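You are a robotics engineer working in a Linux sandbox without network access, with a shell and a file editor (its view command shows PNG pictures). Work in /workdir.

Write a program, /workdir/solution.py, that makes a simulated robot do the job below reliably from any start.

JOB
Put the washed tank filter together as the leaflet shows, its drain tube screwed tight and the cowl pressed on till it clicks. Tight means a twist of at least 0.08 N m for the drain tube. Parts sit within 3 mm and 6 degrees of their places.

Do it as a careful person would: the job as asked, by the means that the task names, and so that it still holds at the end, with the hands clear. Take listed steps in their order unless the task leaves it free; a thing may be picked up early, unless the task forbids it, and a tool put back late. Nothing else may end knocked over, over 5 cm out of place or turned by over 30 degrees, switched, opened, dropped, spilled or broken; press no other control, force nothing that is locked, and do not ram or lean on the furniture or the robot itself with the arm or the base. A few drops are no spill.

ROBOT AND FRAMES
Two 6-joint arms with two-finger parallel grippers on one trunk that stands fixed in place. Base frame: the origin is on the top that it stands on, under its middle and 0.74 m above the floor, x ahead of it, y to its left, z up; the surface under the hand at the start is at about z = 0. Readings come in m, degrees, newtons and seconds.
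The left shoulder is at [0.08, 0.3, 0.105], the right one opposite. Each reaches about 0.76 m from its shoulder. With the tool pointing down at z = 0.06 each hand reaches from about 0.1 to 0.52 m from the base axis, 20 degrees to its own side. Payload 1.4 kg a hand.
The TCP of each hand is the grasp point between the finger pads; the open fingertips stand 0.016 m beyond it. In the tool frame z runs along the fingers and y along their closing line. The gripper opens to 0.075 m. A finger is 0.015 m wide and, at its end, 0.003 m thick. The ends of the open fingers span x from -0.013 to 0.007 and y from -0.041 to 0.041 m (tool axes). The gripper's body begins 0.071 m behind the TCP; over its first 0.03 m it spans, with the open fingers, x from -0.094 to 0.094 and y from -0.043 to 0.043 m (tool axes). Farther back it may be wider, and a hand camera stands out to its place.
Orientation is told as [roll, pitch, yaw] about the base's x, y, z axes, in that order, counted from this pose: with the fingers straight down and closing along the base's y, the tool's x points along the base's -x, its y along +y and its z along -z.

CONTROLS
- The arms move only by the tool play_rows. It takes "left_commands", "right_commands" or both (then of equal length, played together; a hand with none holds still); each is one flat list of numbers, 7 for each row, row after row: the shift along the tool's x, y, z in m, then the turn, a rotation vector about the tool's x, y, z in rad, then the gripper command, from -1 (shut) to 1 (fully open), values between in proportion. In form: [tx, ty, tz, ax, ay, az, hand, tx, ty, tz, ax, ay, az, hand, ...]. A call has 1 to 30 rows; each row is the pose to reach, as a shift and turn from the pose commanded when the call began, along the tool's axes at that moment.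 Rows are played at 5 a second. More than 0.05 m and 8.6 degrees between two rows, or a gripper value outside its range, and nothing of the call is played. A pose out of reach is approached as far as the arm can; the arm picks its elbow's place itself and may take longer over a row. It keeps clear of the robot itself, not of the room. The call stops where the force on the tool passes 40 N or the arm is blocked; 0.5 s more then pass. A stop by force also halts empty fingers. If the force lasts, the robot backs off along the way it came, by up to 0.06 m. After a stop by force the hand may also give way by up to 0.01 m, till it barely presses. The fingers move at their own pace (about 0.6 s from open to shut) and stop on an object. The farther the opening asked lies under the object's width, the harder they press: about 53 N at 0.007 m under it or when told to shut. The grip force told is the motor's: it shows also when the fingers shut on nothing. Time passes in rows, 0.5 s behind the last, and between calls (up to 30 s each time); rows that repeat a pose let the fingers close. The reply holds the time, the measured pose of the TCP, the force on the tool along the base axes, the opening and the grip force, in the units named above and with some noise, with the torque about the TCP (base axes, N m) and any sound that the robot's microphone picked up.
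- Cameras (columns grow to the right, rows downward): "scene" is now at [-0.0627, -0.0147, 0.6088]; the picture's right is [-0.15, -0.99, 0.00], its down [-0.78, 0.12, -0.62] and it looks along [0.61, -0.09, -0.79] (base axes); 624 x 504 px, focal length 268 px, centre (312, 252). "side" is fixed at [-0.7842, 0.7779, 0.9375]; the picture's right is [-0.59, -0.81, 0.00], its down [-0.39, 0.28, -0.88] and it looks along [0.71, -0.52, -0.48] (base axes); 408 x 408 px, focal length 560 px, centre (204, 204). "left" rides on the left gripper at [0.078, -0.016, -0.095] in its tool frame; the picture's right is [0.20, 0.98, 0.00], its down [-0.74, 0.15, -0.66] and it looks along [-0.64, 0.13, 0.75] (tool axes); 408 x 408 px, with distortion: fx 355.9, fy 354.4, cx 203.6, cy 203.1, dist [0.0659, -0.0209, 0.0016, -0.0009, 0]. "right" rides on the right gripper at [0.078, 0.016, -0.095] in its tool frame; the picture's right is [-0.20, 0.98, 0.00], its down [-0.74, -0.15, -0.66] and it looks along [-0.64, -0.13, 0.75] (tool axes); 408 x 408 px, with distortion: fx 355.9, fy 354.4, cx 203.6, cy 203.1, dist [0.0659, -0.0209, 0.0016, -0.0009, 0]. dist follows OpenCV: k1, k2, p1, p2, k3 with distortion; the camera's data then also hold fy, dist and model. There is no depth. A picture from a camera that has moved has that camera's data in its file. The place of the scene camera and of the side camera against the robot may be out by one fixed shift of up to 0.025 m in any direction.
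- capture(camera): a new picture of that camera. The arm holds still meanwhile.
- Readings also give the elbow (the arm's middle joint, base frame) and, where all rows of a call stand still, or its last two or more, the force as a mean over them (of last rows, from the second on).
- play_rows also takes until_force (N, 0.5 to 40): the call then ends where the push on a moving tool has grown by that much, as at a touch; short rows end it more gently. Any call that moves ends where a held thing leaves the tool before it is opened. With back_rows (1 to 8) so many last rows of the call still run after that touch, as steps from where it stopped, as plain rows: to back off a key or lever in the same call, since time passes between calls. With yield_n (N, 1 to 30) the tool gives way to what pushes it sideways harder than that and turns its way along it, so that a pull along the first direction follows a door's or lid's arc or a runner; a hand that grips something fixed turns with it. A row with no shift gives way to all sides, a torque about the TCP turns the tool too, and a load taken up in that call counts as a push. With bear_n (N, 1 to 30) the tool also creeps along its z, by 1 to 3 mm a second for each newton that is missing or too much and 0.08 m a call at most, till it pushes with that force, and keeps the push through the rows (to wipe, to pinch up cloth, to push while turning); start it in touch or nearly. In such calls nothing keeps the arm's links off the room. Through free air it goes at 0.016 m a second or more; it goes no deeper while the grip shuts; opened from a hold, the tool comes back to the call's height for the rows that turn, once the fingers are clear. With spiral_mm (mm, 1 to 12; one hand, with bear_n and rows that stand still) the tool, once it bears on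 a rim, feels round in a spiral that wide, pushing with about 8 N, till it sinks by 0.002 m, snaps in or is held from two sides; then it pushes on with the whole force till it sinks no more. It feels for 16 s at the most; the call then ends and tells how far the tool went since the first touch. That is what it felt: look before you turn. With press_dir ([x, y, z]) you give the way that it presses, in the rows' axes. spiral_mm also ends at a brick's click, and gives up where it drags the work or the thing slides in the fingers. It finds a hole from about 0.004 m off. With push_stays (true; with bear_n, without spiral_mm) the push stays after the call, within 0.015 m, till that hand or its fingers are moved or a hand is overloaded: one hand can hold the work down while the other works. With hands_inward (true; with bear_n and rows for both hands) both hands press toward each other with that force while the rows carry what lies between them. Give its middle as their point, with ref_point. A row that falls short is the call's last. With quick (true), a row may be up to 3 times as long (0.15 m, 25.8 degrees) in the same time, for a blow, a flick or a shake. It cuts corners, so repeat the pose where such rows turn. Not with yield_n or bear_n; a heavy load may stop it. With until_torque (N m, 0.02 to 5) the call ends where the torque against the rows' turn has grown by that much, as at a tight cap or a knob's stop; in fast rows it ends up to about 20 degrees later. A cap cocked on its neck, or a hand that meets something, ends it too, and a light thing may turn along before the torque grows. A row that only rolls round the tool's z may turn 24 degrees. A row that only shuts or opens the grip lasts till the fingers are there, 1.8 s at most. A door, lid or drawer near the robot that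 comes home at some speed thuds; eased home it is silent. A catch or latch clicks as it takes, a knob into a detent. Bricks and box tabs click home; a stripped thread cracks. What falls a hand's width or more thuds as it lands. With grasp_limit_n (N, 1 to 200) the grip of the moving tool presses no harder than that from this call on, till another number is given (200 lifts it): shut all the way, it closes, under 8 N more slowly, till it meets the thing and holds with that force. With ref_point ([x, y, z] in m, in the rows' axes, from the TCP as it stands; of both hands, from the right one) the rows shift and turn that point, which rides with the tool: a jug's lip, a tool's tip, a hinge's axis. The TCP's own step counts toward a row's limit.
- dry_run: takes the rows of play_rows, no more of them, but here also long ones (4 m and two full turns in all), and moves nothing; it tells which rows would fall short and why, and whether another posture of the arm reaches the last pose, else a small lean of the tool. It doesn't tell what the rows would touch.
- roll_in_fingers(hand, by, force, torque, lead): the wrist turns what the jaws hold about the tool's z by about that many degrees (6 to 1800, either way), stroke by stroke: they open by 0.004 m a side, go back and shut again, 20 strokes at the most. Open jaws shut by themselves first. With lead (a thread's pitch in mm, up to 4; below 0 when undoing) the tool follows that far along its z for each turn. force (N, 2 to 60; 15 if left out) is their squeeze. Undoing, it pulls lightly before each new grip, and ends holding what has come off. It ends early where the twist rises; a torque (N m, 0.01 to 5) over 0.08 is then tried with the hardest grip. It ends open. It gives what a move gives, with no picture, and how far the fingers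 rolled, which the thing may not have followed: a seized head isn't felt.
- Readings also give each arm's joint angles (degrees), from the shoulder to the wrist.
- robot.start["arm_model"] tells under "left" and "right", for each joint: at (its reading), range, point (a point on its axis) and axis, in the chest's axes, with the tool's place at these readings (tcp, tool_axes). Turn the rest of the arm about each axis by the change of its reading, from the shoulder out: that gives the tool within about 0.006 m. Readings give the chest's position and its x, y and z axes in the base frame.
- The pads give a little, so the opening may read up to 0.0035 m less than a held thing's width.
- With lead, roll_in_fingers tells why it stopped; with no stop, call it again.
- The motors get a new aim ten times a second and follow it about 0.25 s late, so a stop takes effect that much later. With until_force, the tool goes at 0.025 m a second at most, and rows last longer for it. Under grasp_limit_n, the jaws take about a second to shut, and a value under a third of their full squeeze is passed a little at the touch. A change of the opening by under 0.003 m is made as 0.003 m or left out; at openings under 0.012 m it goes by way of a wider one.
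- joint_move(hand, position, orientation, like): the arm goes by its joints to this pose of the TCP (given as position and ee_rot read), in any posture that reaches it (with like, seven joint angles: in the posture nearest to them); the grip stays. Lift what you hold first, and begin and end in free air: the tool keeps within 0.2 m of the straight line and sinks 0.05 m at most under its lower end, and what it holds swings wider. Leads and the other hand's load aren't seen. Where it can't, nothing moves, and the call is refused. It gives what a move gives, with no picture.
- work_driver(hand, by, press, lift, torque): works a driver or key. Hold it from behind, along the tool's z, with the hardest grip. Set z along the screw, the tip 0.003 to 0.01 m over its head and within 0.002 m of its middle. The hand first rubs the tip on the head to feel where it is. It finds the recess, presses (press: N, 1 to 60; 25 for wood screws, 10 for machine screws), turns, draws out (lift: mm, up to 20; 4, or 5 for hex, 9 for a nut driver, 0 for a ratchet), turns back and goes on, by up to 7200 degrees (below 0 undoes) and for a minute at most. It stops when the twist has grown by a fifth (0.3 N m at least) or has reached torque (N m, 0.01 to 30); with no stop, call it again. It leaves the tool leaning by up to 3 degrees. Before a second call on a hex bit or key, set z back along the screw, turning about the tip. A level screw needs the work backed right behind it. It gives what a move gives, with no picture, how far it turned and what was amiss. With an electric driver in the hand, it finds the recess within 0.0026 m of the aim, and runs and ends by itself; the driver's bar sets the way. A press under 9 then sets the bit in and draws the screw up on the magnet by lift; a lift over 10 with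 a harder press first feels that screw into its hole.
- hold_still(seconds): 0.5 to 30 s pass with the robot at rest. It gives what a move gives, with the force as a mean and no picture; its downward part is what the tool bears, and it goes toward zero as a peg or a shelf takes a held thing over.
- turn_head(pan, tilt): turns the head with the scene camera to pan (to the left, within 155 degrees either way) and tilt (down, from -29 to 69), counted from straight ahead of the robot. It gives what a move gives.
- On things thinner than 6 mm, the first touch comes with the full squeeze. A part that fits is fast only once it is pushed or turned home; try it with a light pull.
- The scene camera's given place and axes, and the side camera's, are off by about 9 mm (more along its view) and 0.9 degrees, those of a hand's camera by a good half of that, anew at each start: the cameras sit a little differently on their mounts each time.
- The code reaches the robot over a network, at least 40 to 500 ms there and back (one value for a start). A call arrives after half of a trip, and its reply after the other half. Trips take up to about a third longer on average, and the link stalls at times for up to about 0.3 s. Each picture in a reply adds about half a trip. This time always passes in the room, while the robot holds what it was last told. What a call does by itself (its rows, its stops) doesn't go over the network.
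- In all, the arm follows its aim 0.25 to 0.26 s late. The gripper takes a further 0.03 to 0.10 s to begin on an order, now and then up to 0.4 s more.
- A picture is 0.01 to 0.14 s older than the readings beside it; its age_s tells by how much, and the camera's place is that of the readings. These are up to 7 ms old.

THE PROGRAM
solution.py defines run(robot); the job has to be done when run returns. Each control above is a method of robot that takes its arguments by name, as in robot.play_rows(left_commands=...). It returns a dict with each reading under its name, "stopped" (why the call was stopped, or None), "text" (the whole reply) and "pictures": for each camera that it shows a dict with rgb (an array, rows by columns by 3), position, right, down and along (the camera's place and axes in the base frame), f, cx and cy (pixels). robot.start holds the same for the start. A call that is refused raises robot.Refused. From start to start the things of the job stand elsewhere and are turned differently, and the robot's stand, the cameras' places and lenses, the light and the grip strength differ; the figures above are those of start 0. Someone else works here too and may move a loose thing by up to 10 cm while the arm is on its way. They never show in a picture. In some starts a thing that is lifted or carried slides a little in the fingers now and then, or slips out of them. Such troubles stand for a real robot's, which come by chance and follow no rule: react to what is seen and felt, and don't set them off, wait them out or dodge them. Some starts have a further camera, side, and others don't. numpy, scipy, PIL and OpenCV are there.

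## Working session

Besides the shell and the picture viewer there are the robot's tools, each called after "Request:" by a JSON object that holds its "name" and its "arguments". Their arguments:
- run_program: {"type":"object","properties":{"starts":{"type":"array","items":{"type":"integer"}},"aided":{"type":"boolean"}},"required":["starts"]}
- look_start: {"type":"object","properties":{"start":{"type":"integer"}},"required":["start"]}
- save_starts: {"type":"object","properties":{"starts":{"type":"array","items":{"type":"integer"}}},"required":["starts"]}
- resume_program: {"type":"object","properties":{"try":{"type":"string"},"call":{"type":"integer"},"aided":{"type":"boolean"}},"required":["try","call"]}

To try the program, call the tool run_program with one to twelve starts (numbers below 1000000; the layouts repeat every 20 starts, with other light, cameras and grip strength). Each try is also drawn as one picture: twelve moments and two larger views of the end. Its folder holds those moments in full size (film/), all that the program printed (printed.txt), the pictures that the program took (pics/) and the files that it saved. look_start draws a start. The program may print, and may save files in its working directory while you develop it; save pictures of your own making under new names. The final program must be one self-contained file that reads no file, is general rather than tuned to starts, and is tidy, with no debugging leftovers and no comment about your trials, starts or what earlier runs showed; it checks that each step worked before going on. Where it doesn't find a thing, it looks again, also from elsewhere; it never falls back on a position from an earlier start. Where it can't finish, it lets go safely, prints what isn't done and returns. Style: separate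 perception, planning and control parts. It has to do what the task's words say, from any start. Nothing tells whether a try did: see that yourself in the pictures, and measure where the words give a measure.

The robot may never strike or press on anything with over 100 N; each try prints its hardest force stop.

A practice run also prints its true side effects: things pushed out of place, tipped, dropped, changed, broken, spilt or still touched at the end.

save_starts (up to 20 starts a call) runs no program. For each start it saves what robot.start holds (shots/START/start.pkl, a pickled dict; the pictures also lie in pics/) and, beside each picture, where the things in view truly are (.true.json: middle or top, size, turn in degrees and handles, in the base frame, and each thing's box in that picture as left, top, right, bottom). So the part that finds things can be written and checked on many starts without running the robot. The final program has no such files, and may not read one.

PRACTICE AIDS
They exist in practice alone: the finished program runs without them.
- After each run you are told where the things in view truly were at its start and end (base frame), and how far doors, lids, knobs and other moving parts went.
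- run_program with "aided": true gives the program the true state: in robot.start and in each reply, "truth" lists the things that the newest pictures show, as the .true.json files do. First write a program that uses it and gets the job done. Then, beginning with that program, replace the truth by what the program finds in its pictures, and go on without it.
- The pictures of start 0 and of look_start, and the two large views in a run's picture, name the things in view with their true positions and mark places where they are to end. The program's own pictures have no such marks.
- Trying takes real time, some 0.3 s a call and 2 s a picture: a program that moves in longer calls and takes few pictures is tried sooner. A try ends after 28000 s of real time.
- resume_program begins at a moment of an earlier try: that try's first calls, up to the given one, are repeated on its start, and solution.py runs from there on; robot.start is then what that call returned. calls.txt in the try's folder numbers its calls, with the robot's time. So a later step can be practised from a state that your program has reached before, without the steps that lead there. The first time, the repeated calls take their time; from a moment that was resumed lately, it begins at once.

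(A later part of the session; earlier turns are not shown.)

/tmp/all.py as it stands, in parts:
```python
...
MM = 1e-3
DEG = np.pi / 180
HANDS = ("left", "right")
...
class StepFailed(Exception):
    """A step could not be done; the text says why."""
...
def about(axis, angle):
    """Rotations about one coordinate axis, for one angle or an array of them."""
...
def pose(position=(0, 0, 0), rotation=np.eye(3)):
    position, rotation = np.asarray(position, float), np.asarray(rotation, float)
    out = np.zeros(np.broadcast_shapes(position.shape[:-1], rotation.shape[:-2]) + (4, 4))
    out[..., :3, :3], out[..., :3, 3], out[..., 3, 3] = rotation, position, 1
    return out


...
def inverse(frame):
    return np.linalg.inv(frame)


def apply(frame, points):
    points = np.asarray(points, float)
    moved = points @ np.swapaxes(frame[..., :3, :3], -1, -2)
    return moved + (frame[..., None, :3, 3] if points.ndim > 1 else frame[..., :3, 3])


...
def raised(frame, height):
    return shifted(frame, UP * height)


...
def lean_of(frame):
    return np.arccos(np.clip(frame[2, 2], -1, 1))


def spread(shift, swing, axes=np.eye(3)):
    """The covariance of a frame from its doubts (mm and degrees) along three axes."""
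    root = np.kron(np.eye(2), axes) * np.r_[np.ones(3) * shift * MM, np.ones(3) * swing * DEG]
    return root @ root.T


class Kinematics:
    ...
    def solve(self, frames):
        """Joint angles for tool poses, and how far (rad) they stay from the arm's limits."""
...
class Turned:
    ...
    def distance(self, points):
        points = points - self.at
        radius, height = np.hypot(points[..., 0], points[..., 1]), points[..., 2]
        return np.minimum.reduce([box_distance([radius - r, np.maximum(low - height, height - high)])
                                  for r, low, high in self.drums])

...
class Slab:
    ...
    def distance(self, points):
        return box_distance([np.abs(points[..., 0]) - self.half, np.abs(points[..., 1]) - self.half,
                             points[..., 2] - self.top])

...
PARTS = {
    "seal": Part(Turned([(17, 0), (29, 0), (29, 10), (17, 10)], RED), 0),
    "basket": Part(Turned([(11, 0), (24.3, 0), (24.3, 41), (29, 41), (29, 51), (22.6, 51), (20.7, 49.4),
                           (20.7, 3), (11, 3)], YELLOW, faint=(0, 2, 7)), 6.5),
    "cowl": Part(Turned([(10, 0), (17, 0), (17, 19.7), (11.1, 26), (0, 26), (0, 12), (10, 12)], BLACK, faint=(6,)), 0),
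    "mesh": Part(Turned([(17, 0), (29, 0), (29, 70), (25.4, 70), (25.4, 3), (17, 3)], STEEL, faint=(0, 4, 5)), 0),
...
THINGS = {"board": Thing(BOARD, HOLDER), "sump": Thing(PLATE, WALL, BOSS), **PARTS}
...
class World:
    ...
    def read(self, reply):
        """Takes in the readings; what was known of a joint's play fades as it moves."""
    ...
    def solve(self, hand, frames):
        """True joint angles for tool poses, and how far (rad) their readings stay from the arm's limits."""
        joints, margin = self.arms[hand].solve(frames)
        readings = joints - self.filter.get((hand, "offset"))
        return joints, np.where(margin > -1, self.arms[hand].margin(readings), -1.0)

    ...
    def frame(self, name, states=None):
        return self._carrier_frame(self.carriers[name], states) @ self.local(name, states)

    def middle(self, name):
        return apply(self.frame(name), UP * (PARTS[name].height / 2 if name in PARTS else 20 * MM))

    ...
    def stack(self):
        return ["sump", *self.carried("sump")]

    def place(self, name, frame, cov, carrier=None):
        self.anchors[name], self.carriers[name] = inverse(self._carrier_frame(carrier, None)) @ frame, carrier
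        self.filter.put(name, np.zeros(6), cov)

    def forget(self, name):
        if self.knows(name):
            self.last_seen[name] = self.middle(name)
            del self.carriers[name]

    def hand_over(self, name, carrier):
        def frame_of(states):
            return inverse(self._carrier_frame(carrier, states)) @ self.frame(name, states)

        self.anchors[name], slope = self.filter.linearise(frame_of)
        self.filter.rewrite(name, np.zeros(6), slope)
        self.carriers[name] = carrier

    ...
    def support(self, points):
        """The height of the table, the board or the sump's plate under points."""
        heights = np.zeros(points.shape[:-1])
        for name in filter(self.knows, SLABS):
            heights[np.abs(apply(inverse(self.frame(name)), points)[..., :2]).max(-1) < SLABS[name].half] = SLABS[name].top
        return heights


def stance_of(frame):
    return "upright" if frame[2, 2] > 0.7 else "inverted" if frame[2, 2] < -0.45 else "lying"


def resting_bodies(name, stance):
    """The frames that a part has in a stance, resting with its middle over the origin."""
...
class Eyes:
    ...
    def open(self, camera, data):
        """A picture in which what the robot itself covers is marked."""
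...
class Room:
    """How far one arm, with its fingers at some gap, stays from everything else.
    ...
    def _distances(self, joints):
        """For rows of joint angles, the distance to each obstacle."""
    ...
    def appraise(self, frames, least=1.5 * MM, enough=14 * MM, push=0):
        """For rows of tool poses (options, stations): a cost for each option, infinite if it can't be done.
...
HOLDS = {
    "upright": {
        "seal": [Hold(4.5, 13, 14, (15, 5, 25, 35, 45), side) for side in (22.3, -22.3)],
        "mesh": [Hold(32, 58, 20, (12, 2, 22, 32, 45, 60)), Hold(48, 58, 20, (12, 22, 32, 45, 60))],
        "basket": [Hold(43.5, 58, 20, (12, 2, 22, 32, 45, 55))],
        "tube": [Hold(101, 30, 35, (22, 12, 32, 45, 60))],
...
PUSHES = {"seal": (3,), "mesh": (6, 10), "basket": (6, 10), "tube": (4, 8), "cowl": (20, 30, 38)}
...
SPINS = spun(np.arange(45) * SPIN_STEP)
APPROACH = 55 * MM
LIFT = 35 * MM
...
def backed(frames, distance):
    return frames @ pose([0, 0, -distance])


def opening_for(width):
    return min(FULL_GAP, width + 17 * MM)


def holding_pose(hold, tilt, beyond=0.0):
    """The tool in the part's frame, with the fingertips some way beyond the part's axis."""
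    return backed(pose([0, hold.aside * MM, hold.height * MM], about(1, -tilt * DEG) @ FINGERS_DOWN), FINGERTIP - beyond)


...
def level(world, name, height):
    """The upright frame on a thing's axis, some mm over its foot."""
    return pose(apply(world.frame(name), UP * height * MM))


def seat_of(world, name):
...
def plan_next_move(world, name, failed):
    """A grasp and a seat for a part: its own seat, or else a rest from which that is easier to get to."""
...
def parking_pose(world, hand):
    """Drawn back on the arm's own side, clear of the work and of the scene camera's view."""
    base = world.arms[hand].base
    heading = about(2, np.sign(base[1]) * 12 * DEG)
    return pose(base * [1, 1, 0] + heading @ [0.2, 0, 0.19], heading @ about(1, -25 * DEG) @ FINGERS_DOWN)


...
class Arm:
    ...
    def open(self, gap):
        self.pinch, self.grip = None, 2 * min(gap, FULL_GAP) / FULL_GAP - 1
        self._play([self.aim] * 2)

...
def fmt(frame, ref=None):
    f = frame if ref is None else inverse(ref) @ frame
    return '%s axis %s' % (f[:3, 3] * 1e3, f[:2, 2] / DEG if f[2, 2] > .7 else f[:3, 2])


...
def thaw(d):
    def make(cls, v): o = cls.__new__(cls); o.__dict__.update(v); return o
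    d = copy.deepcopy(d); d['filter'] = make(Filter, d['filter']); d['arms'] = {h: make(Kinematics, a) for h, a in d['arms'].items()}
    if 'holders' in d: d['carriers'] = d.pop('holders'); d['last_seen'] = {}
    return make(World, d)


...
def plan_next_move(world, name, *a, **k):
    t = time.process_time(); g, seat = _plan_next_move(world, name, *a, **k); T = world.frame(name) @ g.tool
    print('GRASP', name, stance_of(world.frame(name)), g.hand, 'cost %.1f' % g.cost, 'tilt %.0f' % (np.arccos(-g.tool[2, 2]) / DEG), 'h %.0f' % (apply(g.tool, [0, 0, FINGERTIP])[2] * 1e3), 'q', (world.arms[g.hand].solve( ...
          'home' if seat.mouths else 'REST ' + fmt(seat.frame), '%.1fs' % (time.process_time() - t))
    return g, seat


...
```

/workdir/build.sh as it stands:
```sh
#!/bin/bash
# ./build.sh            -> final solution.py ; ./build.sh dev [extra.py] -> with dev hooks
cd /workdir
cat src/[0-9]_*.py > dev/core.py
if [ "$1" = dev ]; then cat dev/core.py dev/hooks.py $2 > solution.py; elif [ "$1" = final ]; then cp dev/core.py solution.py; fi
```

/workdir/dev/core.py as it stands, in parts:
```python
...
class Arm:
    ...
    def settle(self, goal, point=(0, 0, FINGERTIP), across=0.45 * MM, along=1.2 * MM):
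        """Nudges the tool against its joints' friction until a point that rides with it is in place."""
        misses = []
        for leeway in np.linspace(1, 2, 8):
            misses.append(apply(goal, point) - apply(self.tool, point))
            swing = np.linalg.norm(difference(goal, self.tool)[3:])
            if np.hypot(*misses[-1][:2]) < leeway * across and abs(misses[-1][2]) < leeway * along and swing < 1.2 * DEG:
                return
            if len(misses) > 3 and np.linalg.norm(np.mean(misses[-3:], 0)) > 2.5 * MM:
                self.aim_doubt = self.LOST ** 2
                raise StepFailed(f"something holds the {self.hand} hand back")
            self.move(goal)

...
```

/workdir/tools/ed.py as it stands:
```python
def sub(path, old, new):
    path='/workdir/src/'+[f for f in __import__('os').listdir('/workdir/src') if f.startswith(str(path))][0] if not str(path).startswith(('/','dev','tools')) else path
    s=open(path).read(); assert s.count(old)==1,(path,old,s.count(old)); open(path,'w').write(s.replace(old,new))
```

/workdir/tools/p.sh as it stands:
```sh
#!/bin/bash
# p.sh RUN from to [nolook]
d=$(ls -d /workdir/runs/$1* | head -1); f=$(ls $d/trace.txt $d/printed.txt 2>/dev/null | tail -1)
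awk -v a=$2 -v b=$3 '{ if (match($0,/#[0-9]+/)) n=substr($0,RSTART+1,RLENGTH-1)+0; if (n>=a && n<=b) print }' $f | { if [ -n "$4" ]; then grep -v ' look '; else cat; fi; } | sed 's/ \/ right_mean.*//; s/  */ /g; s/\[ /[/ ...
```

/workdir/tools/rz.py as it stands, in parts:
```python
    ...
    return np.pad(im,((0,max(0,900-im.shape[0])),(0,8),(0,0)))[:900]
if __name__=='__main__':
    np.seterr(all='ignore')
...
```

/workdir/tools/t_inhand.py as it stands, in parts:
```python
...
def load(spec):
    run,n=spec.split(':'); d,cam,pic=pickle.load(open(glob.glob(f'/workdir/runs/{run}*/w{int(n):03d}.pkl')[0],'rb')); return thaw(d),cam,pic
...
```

```bash
cd /workdir && python3 - <<'E'
exec(open('/workdir/tools/ed.py').read())
sub(5, "np.linalg.norm(np.mean(misses[-3:], 0)) > 2.5 * MM", "np.linalg.norm(np.mean(misses[-3:], 0)) > 3.5 * MM")
E
./build.sh; for s in 68 71 72 75 77 79 80 82; do echo "--- $s"; cut -c1-150 runs/030_start$s/printed.txt | uniq -f1 -c | head -12; ls runs/030_start$s/film | tail -3 | tr '\n' ' '; done; cat tools/vq.py
```

```text
--- 68
      1 #23 Setback: (injected drop of the seal from [315.68 129.89  51.55] axis [0.45 0.11])
      1 #23 Setback: the part slipped out of the fingers
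      1 #123 Setback: (injected drop of the mesh from [319.58  73.99  85.36] axis [-5.51  2.07])
      1 #123 Setback: the part slipped out of the fingers
      1 #196 Giving up: the mesh can't be found
      1 #199 Not done: the mesh, the basket, the tube, the cowl.
      1 #199 == end #199 looks 66  667s
      1 
09_304s.png 10_407s.png 11_445s.png --- 71
      1 #14 Setback: the seal is not where it was
      1 #181 Setback: (injected drop of the tube from [363.81  91.88 138.39] axis [-10.95  -7.56])
      1 #181 Setback: the part slipped out of the fingers
      1 #333 == #333 nip -> 0.15999999999999998
      1 #351 Setback: (injected drop of the cowl from [343.65  43.54 165.48] axis [-10.19  -6.35])
      1 #351 Setback: the part slipped out of the fingers
     11 #368 Setback: no hand can take the cowl where it is and bring it to its place
      1 #512 Not done: the cowl.
      1 #512 == end #512 looks 163  1610s
      1 basket [-1.0, 0.1, 52.0] mesh [-1.6, -0.3, 22.7] tube [0.1, -0.1, 14.2]
09_985s.png 10_1036s.png 11_1090s.png --- 72
      1 #91 Setback: (injected drop of the mesh from [345.44  68.97  79.88] axis [0.01 6.55])
      1 #91 Setback: the part slipped out of the fingers
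     13 #106 Setback: no hand can take the mesh where it is and bring it to its place
      1 #217 Not done: the mesh, the basket, the tube, the cowl.
      1 #217 == end #217 looks 79  1030s
      1 
09_531s.png 10_588s.png 11_656s.png --- 75
      1 #24 Setback: (injected drop of the seal from [327.94 127.66  43.19] axis [-0.33  0.22])
      1 #24 Setback: the part slipped out of the fingers
      1 #87 Setback: (injected drop of the mesh from [373.98  25.05 185.09] axis [-16.11  13.36])
      1 #87 Setback: the part slipped out of the fingers
      2 #99 Setback: no hand can take the mesh where it is and bring it to its place
      1 #265 Setback: (injected drop of the tube from [321.13 126.37 124.7 ] axis [0.01 0.22])
      1 #265 Setback: the part slipped out of the fingers
      1 #319 Giving up: the tube can't be found
      1 #322 Not done: the tube, the cowl.
      1 #322 == end #322 looks 118  1156s
      1 basket [1.1, -1.0, 52.7] mesh [-0.7, 0.7, 21.6]
09_619s.png 10_674s.png 11_822s.png --- 77
      1 #120 Setback: (injected drop of the basket from [327.7  132.78 114.37] axis [-0.46  0.26])
      1 #120 Setback: the part slipped out of the fingers
      1 #181 Giving up: the basket can't be found
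      1 #184 Not done: the basket, the tube, the cowl.
      1 #184 == end #184 looks 64  580s
      1 mesh [-1.2, -0.2, 21.7]
09_239s.png 10_287s.png 11_346s.png --- 79
      1 #22 Setback: (injected drop of the seal from [315.89 -15.48  54.33] axis [-3.73 -1.25])
      1 #22 Setback: the part slipped out of the fingers
      1 #342 == #342 nip -> 0.22999999999999998
      1 #359 Setback: (injected drop of the cowl from [343.26  51.93 158.3 ] axis [ 4.8  -0.89])
      1 #359 Setback: the part slipped out of the fingers
     12 #375 Setback: no hand can take the cowl where it is and bring it to its place
      1 #522 Not done: the cowl.
      1 #522 == end #522 looks 168  1626s
      1 basket [-0.6, 0.2, 51.8] mesh [0.0, 0.3, 22.3] tube [-0.0, -0.7, 14.5]
09_989s.png 10_1036s.png 11_1088s.png --- 80
      1 #95 Setback: (injected drop of the mesh from [307.69 -70.7  143.34] axis [-8.12  8.  ])
      1 #95 Setback: the part slipped out of the fingers
      1 #111 Setback: no hand can take the mesh where it is and bring it to its place
      1 #326 == #326 nip -> 0.19
      1 #361 The tank filter is together.
      1 #361 == end #361 looks 112  1142s
      1 basket [-0.5, 0.7, 52.3] cowl [1.5, -0.4, 140.8] tube [-0.2, 0.2, 14.9] mesh [0.9, 1.2, 22.6]
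09_498s.png 10_625s.png 11_671s.png --- 82
      1 #20 Setback: (injected drop of the seal from [216.31  73.53  68.48] axis [1.8  2.56])
      1 #20 Setback: the part slipped out of the fingers
      5 #35 Setback: no hand can take the seal where it is and bring it to its place
      1 #185 Setback: (injected drop of the basket from [ 217.79 -101.82   58.96] axis [1.96 0.36])
      1 #185 Setback: the part slipped out of the fingers
      1 #255 Setback: (injected drop of the tube from [261.02 135.59 107.35] axis [-0.72  0.39])
      1 #255 Setback: the part slipped out of the fingers
      1 #344 == #344 nip -> 0.26
      1 #377 The tank filter is together.
      1 #377 == end #377 looks 128  1092s
      1 cowl [1.0, 0.0, 141.3] mesh [-0.7, 0.8, 23.8] basket [-0.6, 0.9, 52.9] tube [-0.6, 0.7, 14.9]
09_481s.png 10_601s.png 11_687s.png import cv2,numpy as np,sys,glob
# vq.py cols width run:n[f][c] ...  first overlay at or after call n (f: the find one; s: scene, cropped; h: a hand's)
cols=int(sys.argv[1]); W=int(sys.argv[2]); ims=[]
for a in sys.argv[3:]:
    run,n=a.split(':'); run=sorted(glob.glob(f"/workdir/runs/{run}*"))[0]; k=int(n.rstrip('fsh'))
    fs=[f for f in sorted(glob.glob(run+'/v*.jpg')) if int(f.split('/')[-1][1:4])>=k and ('f' in n)==f.endswith('_f.jpg') and ('s' not in n or 'scene' in f) and ('h' not in n or 'scene' not in f)]
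    f=fs[0]; im=cv2.imread(f)
    if 'scene' in f: im=im[130:490,190:550]
    im=cv2.resize(im,(W,W),interpolation=cv2.INTER_AREA if im.shape[0]>W else cv2.INTER_CUBIC); cv2.putText(im,run[-2:]+':'+f.split('/')[-1][1:-4],(4,16),0,.55,(0,0,255),2); ims.append(im)
while len(ims)%cols: ims.append(ims[0]*0)
cv2.imwrite('/tmp/s.png',np.vstack([np.hstack(ims[i:i+cols]) for i in range(0,len(ims),cols)]))
```

```bash
cd /workdir && python3 tools/vq.py 4 380 030_start68:190s 030_start71:368s 030_start71:362h 030_start72:106s 030_start72:99h 030_start75:99s 030_start75:300s 030_start77:150s 030_start79:375s 030_start79:369h 030_start80:111s 030_start82:35s
```

```text
Traceback (most recent call last):
  File "/workdir/tools/vq.py", line 7, in <module>
    f=fs[0]; im=cv2.imread(f)
      ~~^^^
IndexError: list index out of range
```

View /tmp/s.png

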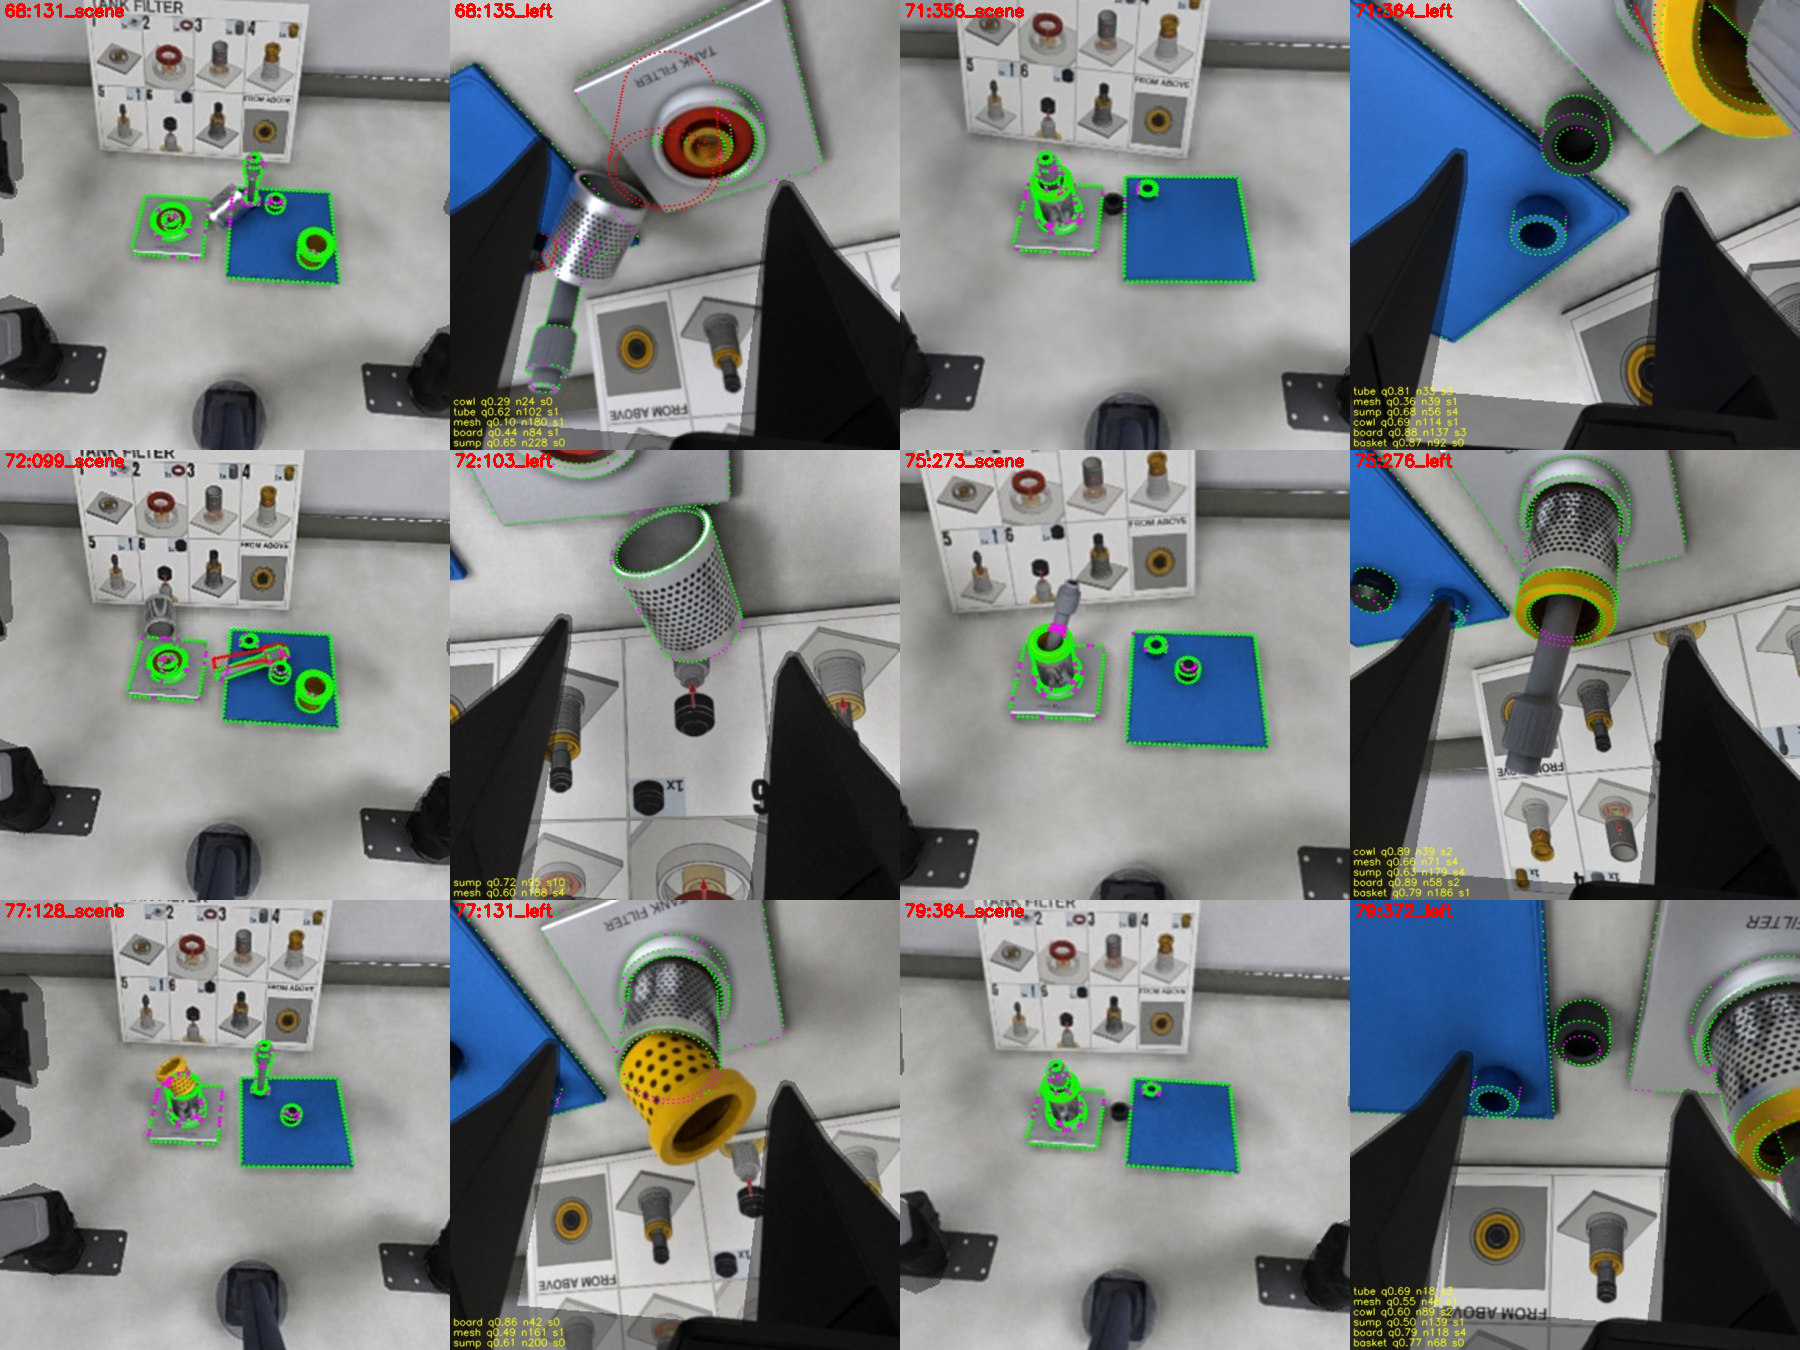

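```bash
cd /workdir && cat tools/t_plan.py; for s in 71 72 75 79 80 82; do ls runs/030_start$s/ck*.pkl | sed 's/.*ck//; s/.pkl//' | tr '\n' ' '; echo; done; cat > /tmp/nh.py <<'E'
exec(open('/workdir/tools/ld.py').read())
import sys,glob
for a in sys.argv[1:]:
    run,n,name=a.split(':'); run=glob.glob('/workdir/runs/%s*'%run)[0]
    w,arms,rest,ori=pickle.load(open(run+'/ck%03d.pkl'%int(n),'rb')); w=thaw(w); f=w.frame(name)
    print(a,fmt(f),'lean %.0f'%(lean_of(f)/DEG),'sump',w.frame('sump')[:2,3]*1e3,'board',w.frame('board')[:2,3]*1e3)
    st=stance_of(f)
    for hand in HANDS:
        for hold in HOLDS[st][name]:
            room=Room(w,hand,opening_for(hold.width*MM),name,near=['table'])
            for tilt in sorted({*hold.tilts,90,105,120,150,165,180} if st!='upright' else hold.tilts):
                at=f@SPINS@holding_pose(hold,tilt,0 if st=='upright' else 7*MM)
                fr=np.stack([at, backed(at, APPROACH / 2), backed(at, APPROACH), raised(at, LIFT)], 1)
                j,m=w.solve(hand,fr); ok=m.min(-1)>4*DEG
                if not ok.any(): continue
                d=room._distances(j[ok].reshape(-1,6)).reshape(ok.sum(),4,-1).min(1); b=d.min(1).argmax()
                names=['room','table',*room.things,'robot','own']
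                print('   ',hand,hold.height,tilt,'*' if tilt in hold.tilts else ' ','reach',ok.sum(),'best %.1f'%(d[b].min()*1e3),names[d[b].argmin()],'cost %.1f'%room.appraise(fr).min())
    try: plan_next_move(w,name,[])
    except StepFailed as e: print('  ',e)
E
python3 /tmp/nh.py 030_start72:106:mesh 030_start71:368:cowl 030_start79:375:cowl
```

```text
exec(open('/workdir/tools/ld.py').read())
import sys
for s in map(int,sys.argv[1:]):
    w=thaw(pickle.load(open(f'/workdir/dev/world{s}.pkl','rb'))); print('==',s,'sump',w.frame('sump')[:2,3],'board',w.frame('board')[:2,3],flush=True)
    for h in HANDS: w.joints[h]=w.arms[h].solve(parking_pose(w,h))[0]
    for h in HANDS:
        for n in ('sump','board'):
            if plan_view(w,h,w.middle(n),.27) is None: print('NO VIEW',h,n)
    for n in ('seal','mesh','basket','tube','cowl'):
        try:
            for k in range(3):
                g,seat=plan_next_move(w,n,[])
                if seat.mouths: break
                w.place(n,seat.frame,spread(1,1))
        except StepFailed as e: print('FAIL',e)
        w.place(n,seat_of(w,n).frame,spread(1,1)); w.hand_over(n,'sump')
        try:
            if n=='seal': t=plan_tamping(w,None)[1]; w.forget('seal'); plan_tamping(w,t)
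            if n=='tube': plan_strokes(w); w.place(n,level(w,'sump',14.3),spread(1,1)); w.hand_over(n,'sump')
        except StepFailed as e: print('FAIL',e)
004 014 027 041 060 089 106 128 144 165 179 182 208 225 259 334 349 352 367 368 381 382 395 396 409 410 423 424 437 438 451 452 465 466 479 480 493 494 507 
004 025 047 077 091 095 105 106 114 115 123 124 132 133 141 142 150 151 159 160 168 169 177 178 186 187 195 196 204 205 213 
004 020 027 037 068 084 088 098 099 170 171 179 195 214 231 253 265 269 
004 022 025 039 055 075 134 147 170 183 200 214 240 268 343 357 360 374 375 387 388 400 401 413 414 426 427 439 440 452 453 465 466 478 479 491 492 504 505 517 
004 021 042 073 093 096 110 111 136 148 167 183 200 214 253 327 341 
004 020 024 034 035 043 044 052 053 061 062 070 071 079 093 112 138 153 171 185 188 205 221 238 251 258 271 345 358 
030_start72:106:mesh [464.7  165.58  27.38] axis [-0.98 -0.2  -0.  ] lean 90 sump [323.01 127.86] board [319.58 -83.16]
    right 45 50 * reach 3 best -184.4 sump cost inf
    right 45 60 * reach 3 best -164.1 sump cost inf
    right 45 70 * reach 3 best -126.3 sump cost inf
    right 45 80 * reach 2 best -122.5 sump cost inf
    right 45 90   reach 1 best -130.7 table cost inf
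   no hand can take the mesh where it is and bring it to its place
030_start71:368:cowl [351.19  41.49  25.8 ] axis [ 0. -0. -1.] lean 180 sump [329.77 128.75] board [321.55 -79.17]
    left 12 105   reach 4 best -246.8 table cost inf
    left 12 120   reach 7 best -160.0 sump cost inf
    left 12 125 * reach 9 best -146.7 board cost inf
    left 12 135 * reach 10 best -71.6 sump cost inf
    left 12 145 * reach 11 best -3.3 board cost inf
    left 12 150   reach 12 best -3.5 board cost inf
    left 12 165   reach 13 best 0.4 board cost inf
    left 12 180   reach 30 best 6.3 board cost 2.9
    right 12 105   reach 3 best -247.1 table cost inf
    right 12 120   reach 7 best -152.0 table cost inf
    right 12 125 * reach 7 best -116.9 table cost inf
    right 12 135 * reach 8 best -43.1 table cost inf
    right 12 145 * reach 9 best 1.7 board cost 8.0
    right 12 150   reach 9 best -0.2 board cost inf
    right 12 165   reach 9 best 0.1 tube cost inf
    right 12 180   reach 13 best -3.8 tube cost inf
   no hand can take the cowl where it is and bring it to its place
030_start79:375:cowl [349.24  22.    25.9 ] axis [ 0. -0. -1.] lean 180 sump [341.86 122.15] board [339.23 -99.03]
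    left 12 105   reach 4 best -247.2 table cost inf
    left 12 120   reach 7 best -152.3 table cost inf
    left 12 125 * reach 7 best -117.2 table cost inf
    left 12 135 * reach 8 best -51.0 board cost inf
    left 12 145 * reach 9 best -0.4 board cost inf
    left 12 150   reach 9 best -1.1 board cost inf
    left 12 165   reach 11 best 3.0 board cost 6.4
    left 12 180   reach 30 best 10.1 basket cost 2.4
    right 12 105   reach 3 best -247.0 table cost inf
    right 12 120   reach 6 best -152.2 table cost inf
    right 12 125 * reach 8 best -117.1 table cost inf
    right 12 135 * reach 8 best -43.2 table cost inf
    right 12 145 * reach 10 best -0.8 board cost inf
    right 12 150   reach 9 best 2.7 board cost 6.5
    right 12 165   reach 11 best 8.8 tube cost 3.5
    right 12 180   reach 21 best -1.9 board cost inf
   no hand can take the cowl where it is and bring it to its place
```

```bash
cd /workdir && ls dev/world*.pkl | wc -l && cat > tools/t_cover.py <<'E'
# t_cover.py seed count [name:stance ...] : can the planner bring a part home from random landings?
exec(open('/workdir/tools/ld.py').read())
import sys,collections
plan_next_move=_plan_next_move
seed,count=int(sys.argv[1]),int(sys.argv[2])
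cases=[a.split(':') for a in sys.argv[3:]] or [('seal','upright'),('mesh','upright'),('mesh','lying'),('basket','upright'),('basket','lying'),('basket','inverted'),('tube','lying'),('cowl','upright'),('cowl','lying'),('cowl','inverted')]
def landing(name,stance,k):
    rng=np.random.default_rng([seed,k,list(PUSHES).index(name)]); s=int(rng.integers(20))
    w=thaw(pickle.load(open(f'/workdir/dev/world{s}.pkl','rb')))
    for h in HANDS: w.joints[h]=w.arms[h].solve(parking_pose(w,h))[0]
    for n in list(PUSHES)[:list(PUSHES).index(name)]:
        w.place(n,seat_of(w,n).frame,spread(1,1)); w.hand_over(n,'sump')
        if n=='seal': w.forget(n)
        if n=='tube': w.place(n,level(w,'sump',14.3),spread(1,1)); w.hand_over(n,'sump')
    a,b=w.middle(name)*[1,1,0],w.frame('sump')[:3,3]*[1,1,0]
    while 1:
        spot=a+(b-a)*rng.random()+np.r_[rng.normal(0,.045 if stance!='lying' else .07,2),0]
        body=resting_bodies(name,stance); body=body[rng.integers(len(body))]
        f=pose(spot,about(2,rng.random()*2*np.pi))@body
        h=w.support(apply(f,PARTS[name].skin))
        if np.ptp(h)>0 and name!='tube' and stance!='leaning': continue
        f=raised(f,h.max()); pts=apply(f,PARTS[name].skin)
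        if pts[:,0].max()>max(w.frame('board')[0,3],w.frame('sump')[0,3])+.135 or pts[:,0].min()<.08: continue
        if min(THINGS[o].distance(apply(inverse(w.frame(o)),np.r_[pts,apply(f,[[0,0,PARTS[name].height/2]])])).min() for o in w.carriers if o!=name)>-.0005: break
    w.place(name,f,spread(1,1)); return s,w
if __name__=='__main__':
  for name,stance in cases:
    res=[];t0=time.process_time()
    for k in range(count):
        s,w=landing(name,stance,k); f0=w.frame(name); moves=[]
        try:
            for i in range(5):
                g,seat=plan_next_move(w,name,[]); moves.append(g.cost)
                if seat.mouths: break
                w.place(name,seat.frame,spread(1,1))
            else: raise StepFailed('loop')
            res.append(len(moves))
        except StepFailed as e:
            res.append(0); print('    fail',name,stance,k,'layout',s,fmt(f0),np.round(moves,1),str(e)[:8],flush=True)
    print(name,stance,sorted(collections.Counter(res).items()),'%.0fs each'%((time.process_time()-t0)/count),flush=True)
E
(timeout 560 python3 tools/t_cover.py 1 14 seal:upright mesh:upright mesh:lying basket:upright basket:lying > /tmp/cov_a.txt 2>&1 &) ; timeout 560 python3 tools/t_cover.py 1 14 basket:inverted tube:lying cowl:upright cowl:lying cowl:inverted > /tmp/cov_b.txt 2>&1; cat /tmp/cov_a.txt /tmp/cov_b.txt
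```

```text
20
seal upright [(1, 14)] 3s each
mesh upright [(1, 14)] 1s each
    fail mesh lying 5 layout 3 [ 408.6  -110.18   37.2 ] axis [-1.    0.02  0.  ] [] no hand 
    fail mesh lying 10 layout 4 [407.03 -91.5   37.2 ] axis [-0.32 -0.95  0.  ] [] no hand 
mesh lying [(0, 2), (1, 10), (2, 2)] 3s each
basket upright [(1, 14)] 1s each
    fail basket lying 13 layout 19 [ 417.87 -112.6    32.37] axis [-0.99  0.05  0.11] [] no hand 
basket lying [(0, 1), (1, 11), (2, 2)] 2s each
basket inverted [(2, 14)] 4s each
    fail tube lying 7 layout 9 [240.31 251.64  10.17] axis [-0.93  0.36  0.05] [] no hand 
tube lying [(0, 1), (1, 9), (2, 4)] 4s each
cowl upright [(1, 14)] 1s each
    fail cowl lying 7 layout 10 [325.52  23.59  17.  ] axis [-0.98  0.21  0.  ] [] no hand 
cowl lying [(0, 1), (1, 13)] 1s each
    fail cowl inverted 0 layout 3 [326.65   4.17  34.2 ] axis [ 0. -0. -1.] [] no hand 
    fail cowl inverted 1 layout 18 [358.97 -93.66  34.2 ] axis [-0.  0. -1.] [] no hand 
    fail cowl inverted 2 layout 9 [359.42 108.91  36.  ] axis [ 0. -0. -1.] [] no hand 
    fail cowl inverted 3 layout 16 [334.03 -26.86  34.2 ] axis [ 0. -0. -1.] [] no hand 
    fail cowl inverted 4 layout 18 [353.56 -53.1   34.2 ] axis [-0.  0. -1.] [] no hand 
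    fail cowl inverted 5 layout 8 [ 376.86 -272.05   26.  ] axis [ 0.  0. -1.] [] no hand 
    fail cowl inverted 6 layout 19 [308.89 -39.36  34.2 ] axis [-0.  0. -1.] [] no hand 
    fail cowl inverted 7 layout 10 [383.65 -33.91  26.  ] axis [ 0.  0. -1.] [] no hand 
    fail cowl inverted 8 layout 10 [351.7  110.75  26.  ] axis [ 0. -0. -1.] [] no hand 
    fail cowl inverted 9 layout 13 [270.85  -2.49  34.2 ] axis [ 0. -0. -1.] [] no hand 
    fail cowl inverted 10 layout 14 [246.12  38.71  34.2 ] axis [-0.  0. -1.] [] no hand 
    fail cowl inverted 11 layout 1 [112.46   2.38  34.2 ] axis [-0.  0. -1.] [] no hand 
    fail cowl inverted 12 layout 15 [ 309.77 -127.42   34.2 ] axis [-0.  0. -1.] [] no hand 
    fail cowl inverted 13 layout 7 [354.04 228.99  26.  ] axis [-0.  0. -1.] [] no hand 
cowl inverted [(0, 14)] 15s each
```

```bash
cd /workdir && python3 /tmp/nh.py 030_start82:35:seal 030_start80:111:mesh 030_start75:99:mesh 2>&1 | cut -c1-150 | grep -v ' -[0-9][0-9][0-9]\.' ; W=170 tools/p.sh 030_start82 20 36 | grep -E 'find|Setback|look'; python3 tools/vq.py 4 440 030_start82:28h 030_start82:33h 030_start80:104h 030_start80:108h 030_start75:94h 030_start75:97h 030_start72:103h 030_start68:135h
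```

```text
030_start82:35:seal [201.68  56.76  19.18] axis [ 0.06  0.34 -0.94] lean 160 sump [250.74 128.3 ] board [251.47 -82.41]
   no hand can take the seal where it is and bring it to its place
030_start80:111:mesh [242.38   4.98  37.92] axis [ 0.69 -0.73 -0.02] lean 91 sump [330.82 128.67] board [328.18 -96.26]
    left 45 90   reach 5 best -6.4 tube cost inf
    left 45 105   reach 16 best 19.7 basket cost 0.1
    left 45 120   reach 20 best 34.6 tube cost 0.0
    left 45 150   reach 20 best 6.9 board cost 2.2
    left 45 165   reach 11 best -91.2 table cost inf
    right 45 50 * reach 11 best -6.7 basket cost inf
    right 45 60 * reach 11 best -4.2 basket cost inf
    right 45 70 * reach 9 best -3.6 basket cost inf
    right 45 80 * reach 9 best 1.0 basket cost inf
    right 45 90   reach 9 best 12.0 basket cost 1.2
    right 45 105   reach 9 best 19.7 basket cost 1.3
    right 45 120   reach 2 best 34.6 tube cost 2.9
   no hand can take the mesh where it is and bring it to its place
030_start75:99:mesh [396.8  -13.85  78.2 ] axis [-0.  0. -1.] lean 180 sump [326.76 127.95] board [325.56 -83.13]
   no hand can take the mesh where it is and bring it to its place
 #20 look left corr [-0.17 -0.19 0.54]: seal q0.57 n199 s0 | board q0.83 n129 s2 | basket q0.72 n66 s2 | tube q0.72 n73 s1
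Setback: (injected drop of the seal from [216.31 73.53 68.48] axis [1.8 2.56])
Setback: the part slipped out of the fingers
 #28 look scene corr None: basket q0.83 n137 s0 | sump q0.65 n271 s0 | board q0.85 n123 s0 | mesh q0.58 n108 s0 | tube q0.66 n89 s0 | cowl q0.85 n52 s0
 #30 look scene corr None: basket q0.83 n137 s0 | sump q0.65 n271 s0 | board q0.85 n123 s0 | mesh q0.59 n108 s0 | tube q0.66 n89 s0 | cowl q0.86 n52 s0
 #30 find seal up,ly,st,pe in scene span 0.13 -> q0.84 [205.18 59.42 0.] axis [-0.02 -0.03] (0.7s)
 #32 find seal up in left span 0.13 -> q0.00 (0.1s)
 #32 look left corr [-1.21 0.41 -0.41]: sump q0.64 n422 s1 | seal q0.33 n155 s6 | board q0.83 n110 s1 | cowl q0.82 n66 s1 | tube q0.69 n60 s1 | mesh q0.44 n48 s1
 #32 find seal up,ly,st,pe,le in left span 0.04 -> q0.71 [201.79 56.5 18.73] axis [0.06 0.34 -0.94] (1.0s)
 #34 look left corr [0.5 -0.47 0.17]: seal q0.70 n162 s1 | sump q0.64 n305 s0 | board q0.76 n103 s1 | tube q0.73 n58 s0
 #35 look scene corr None: basket q0.83 n137 s0 | board q0.92 n83 s0 | seal q0.89 n44 s0 | mesh q0.58 n108 s0 | cowl q0.86 n52 s0 | sump q0.62 n40 s0 | tube q0.54 n26 s0
Setback: no hand can take the seal where it is and bring it to its place
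```

View /tmp/s.png

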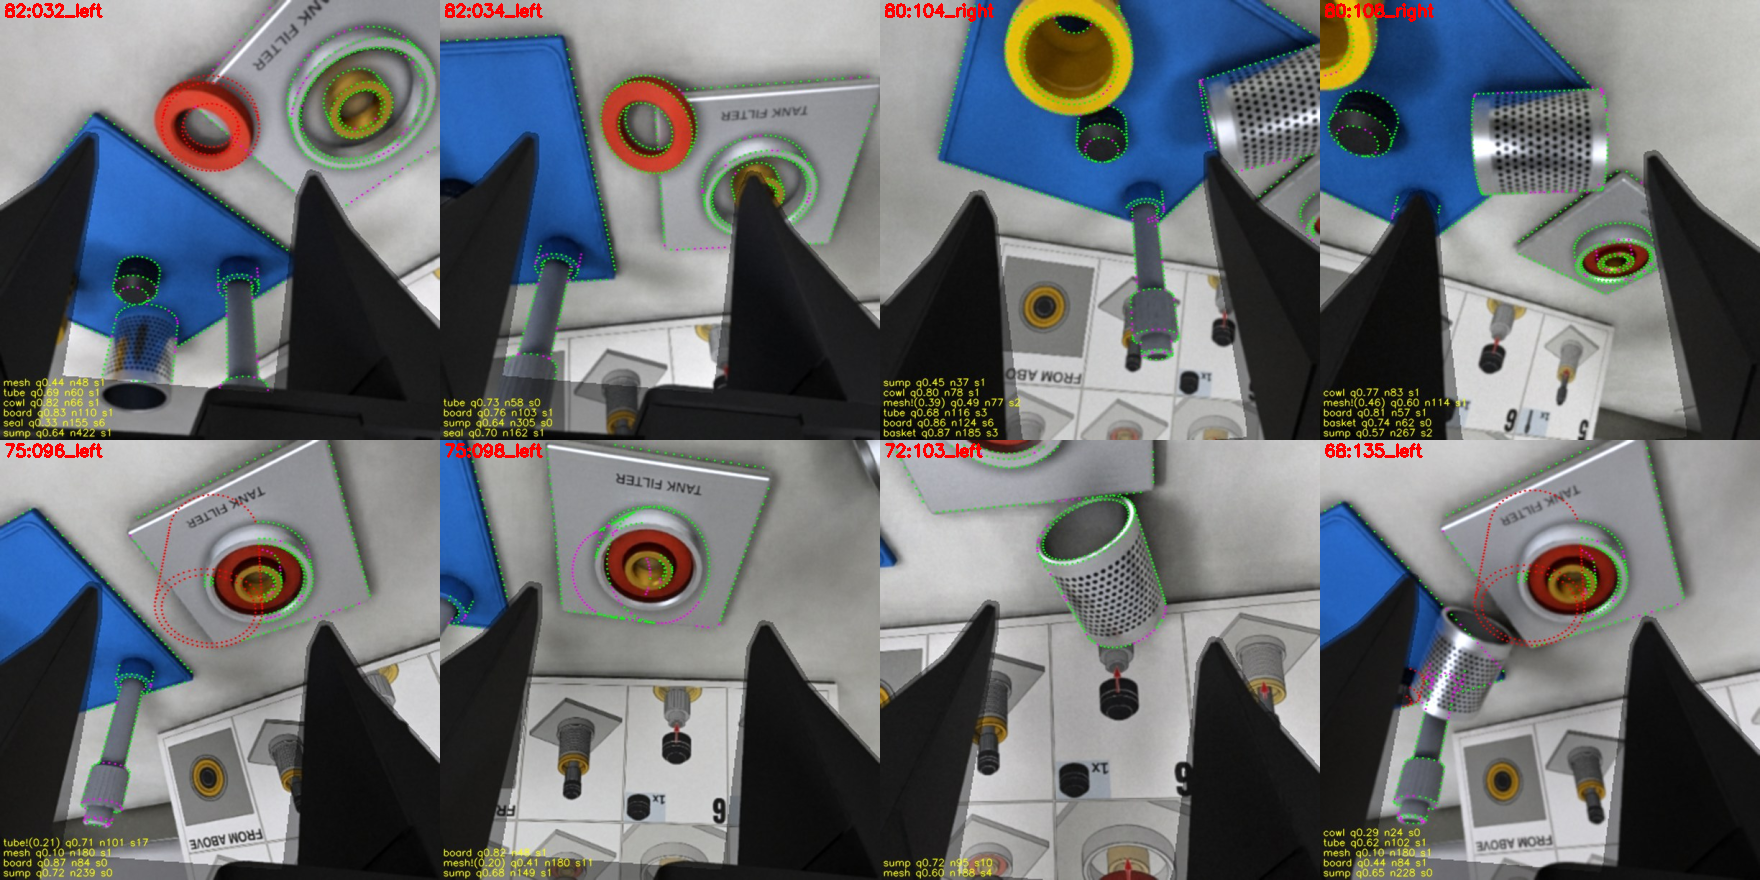

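```bash
cd /workdir && W=150 tools/p.sh 030_start75 87 180 | grep -E 'find|Setback|GRASP' | cut -c1-140 | head -50; ls runs/030_start75/v*.jpg | sed 's/.*\/v//; s/.jpg//' | awk -F_ '$1>=88 && $1<=182' | tr '\n' ' '
```

```text
Setback: (injected drop of the mesh from [373.98 25.05 185.09] axis [-16.11 13.36])
Setback: the part slipped out of the fingers
 #92 find tube up in scene span 0.13 -> q0.00 (0.1s)
 #94 find tube up in scene span 0.13 -> q0.00 (0.1s)
 #94 find mesh up,ly,st,pe in scene span 0.13 -> q0.47 [290.8 112.49 10.01] axis [-0.01 -0.] (1.5s)
 #96 find mesh up in left span 0.13 -> q0.00 (0.1s)
 #96 find mesh up,ly,st,pe,le in left span 0.04 -> q0.57 [285.51 146.34 77.18] axis [0.63 -0.37 -0.69] (1.6s)
 #99 find tube up in scene span 0.13 -> q0.00 (0.1s)
 #99 find mesh in in scene span 0.13 -> q0.48 [396.8 -13.85 78.2] axis [-0. 0. -1.] (0.1s)
Setback: no hand can take the mesh where it is and bring it to its place
 #103 find mesh in in scene span 0.13 -> q0.00 (0.1s)
 #105 find tube up in right span 0.13 -> q0.00 (0.1s)
 #105 find mesh in in right span 0.13 -> q0.00 (0.1s)
 #110 find tube up in right span 0.13 -> q0.00 (0.1s)
 #110 find mesh in in right span 0.13 -> q0.45 [497.66 -121.83 70.] axis [-0. 0. -1.] (0.1s)
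 #110 find mesh up,ly,st,pe,le in right span 0.04 -> q0.68 [523.8 -89.1 28.99] axis [0.12 -0.99 -0.01] (1.1s)
 #113 find mesh ly in right span 0.13 -> q0.00 (0.9s)
 #115 find tube up in scene span 0.13 -> q0.00 (0.1s)
 #115 find mesh up,ly,st,pe in scene span 0.13 -> q0.45 [528.64 54.94 28.7] axis [-0.27 0.96 -0.02] (1.4s)
 #117 find mesh up,ly,st,pe,le in left span 0.04 -> q0.00 (1.5s)
 #119 find tube up in scene span 0.13 -> q0.00 (0.1s)
 #119 find mesh up,ly,st,pe in scene span 0.50 -> q0.68 [594.37 -49.97 29.02] axis [-0.08 1. -0.03] (10.8s)
 #121 find mesh ly in right span 0.13 -> q0.00 (0.7s)
 #121 find mesh up,ly,st,pe,le in right span 0.04 -> q0.00 (1.4s)
 #123 find tube up in scene span 0.13 -> q0.00 (0.1s)
 #123 find mesh up,ly,st,pe in scene span 0.50 -> q0.70 [539.58 -53.65 28.93] axis [-0.06 1. -0.02] (10.4s)
 #125 find mesh up,ly,st,pe,le in right span 0.04 -> q0.55 [538.75 -60.28 28.65] axis [-0.12 0.99 0.] (1.5s)
 #127 find mesh ly in right span 0.13 -> q0.00 (1.0s)
 #130 find tube up in right span 0.13 -> q0.00 (0.1s)
 #130 find mesh up,ly,st,pe in right span 0.20 -> q0.53 [502.42 -37.6 28.4] axis [0.96 0.26 0.04] (2.2s)
 #133 find mesh ly in right span 0.13 -> q0.00 (0.9s)
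 #133 find mesh up,ly,st,pe,le in right span 0.04 -> q0.53 [529.22 -32.89 69.26] axis [0.71 0.14 -0.69] (1.3s)
 #135 find mesh in in right span 0.13 -> q0.00 (0.1s)
 #138 find mesh up,ly,st,pe in left span 0.20 -> q0.70 [515.3 49.14 28.94] axis [-0.01 1. -0.06] (2.5s)
 #140 find mesh up,ly,st,pe,le in left span 0.04 -> q0.00 (1.3s)
 #143 find mesh up,ly,st,pe in right span 0.20 -> q0.59 [619.92 -130.49 25.21] axis [-0.32 0.94 0.12] (2.1s)
 #145 find mesh up,ly,st,pe,le in right span 0.04 -> q0.51 [557.15 -103.34 6.32] axis [25.91 -0.24] (1.1s)
 #147 find mesh up in right span 0.13 -> q0.00 (0.1s)
 #150 find mesh up,ly,st,pe in left span 0.20 -> q0.41 [268.88 136.57 10.01] axis [0.11 -0.06] (2.6s)
 #152 find mesh up in left span 0.13 -> q0.00 (0.1s)
 #152 find mesh up,ly,st,pe,le in left span 0.04 -> q0.55 [316.54 115.9 24.6] axis [-30.29 27.15] (1.6s)
 #154 find mesh up in left span 0.13 -> q0.00 (0.1s)
 #156 find mesh up,ly,st,pe in left span 0.20 -> q0.51 [486.4 220.2 30.18] axis [-0.11 0.99 0.] (2.7s)
 #158 find mesh ly in left span 0.13 -> q0.00 (1.1s)
 #158 find mesh up,ly,st,pe,le in left span 0.04 -> q0.00 (1.5s)
 #161 find mesh up,ly,st,pe in right span 0.20 -> q0.76 [304.75 -119.24 37.18] axis [-0.02 -1. 0.01] (2.1s)
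 #163 find tube up in right span 0.13 -> q0.00 (0.1s)
 #163 find mesh ly in right span 0.13 -> q0.00 (1.1s)
 #163 find mesh up,ly,st,pe,le in right span 0.04 -> q0.00 (1.3s)
 #166 find mesh up,ly,st,pe in left span 0.20 -> q0.51 [234.17 223.43 28.57] axis [-0.68 0.73 -0.04] (2.2s)
092_scene 094_scene 094_scene_f 096_left 096_left_f 098_left 099_scene 103_scene 105_right 107_right 110_right 110_right_f 113_right 115_scene 115_scene_f 117_left 117_left_f 119_scene 119_scene_f 121_right 121_right_f 123_scene 123_scene_f 125_right 125_right_f 127_right 130_right 130_right_f 133_right 133_right_f 135_right 138_left 138_left_f 140_left 140_left_f 143_right 143_right_f 145_right 145_right_f 147_right 150_left 150_left_f 152_left 152_left_f 154_left 156_left 156_left_f 158_left 158_left_f 161_right 161_right_f 163_right 163_right_f 166_left 166_left_f 168_left 168_left_f 170_left 171_scene 175_scene 177_left 177_left_f 179_left 180_scene 
```

```bash
cd /workdir && python3 - <<'E'
import cv2,numpy as np
r='runs/030_start75/'
fs=['094_scene_f','099_scene','119_scene_f','110_right_f','121_right_f','161_right_f','163_right_f','177_left_f']
ims=[]
for f in fs:
    im=cv2.imread(r+'v%s.jpg'%f)
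    if 'scene' in f: im=im[60:500,160:600]
    im=cv2.resize(im,(440,440)); cv2.putText(im,f,(4,16),0,.55,(0,0,255),2); ims.append(im)
cv2.imwrite('/tmp/s.png',np.vstack([np.hstack(ims[:4]),np.hstack(ims[4:])]))
E
W=150 tools/p.sh 030_start75 168 182 | grep -E 'find|Setback|GRASP' | cut -c1-140
```

```text
 #168 find mesh up,ly,st,pe,le in left span 0.04 -> q0.57 [234.81 225.55 29.03] axis [-0.7 0.71 -0.] (1.4s)
 #171 find tube up in scene span 0.13 -> q0.00 (0.1s)
Setback: no hand can take the mesh where it is and bring it to its place
 #175 find tube up in scene span 0.13 -> q0.00 (0.1s)
 #177 find mesh up,ly,st,pe,le in left span 0.04 -> q0.56 [185.36 275.63 29.88] axis [0.71 -0.71 0.] (1.5s)
 #180 find tube up in scene span 0.13 -> q0.00 (0.1s)
GRASP mesh lying right cost 4.1 tilt 60 h 41 q [63. 44. 78. 31. -23. 109.] home 0.2s
```

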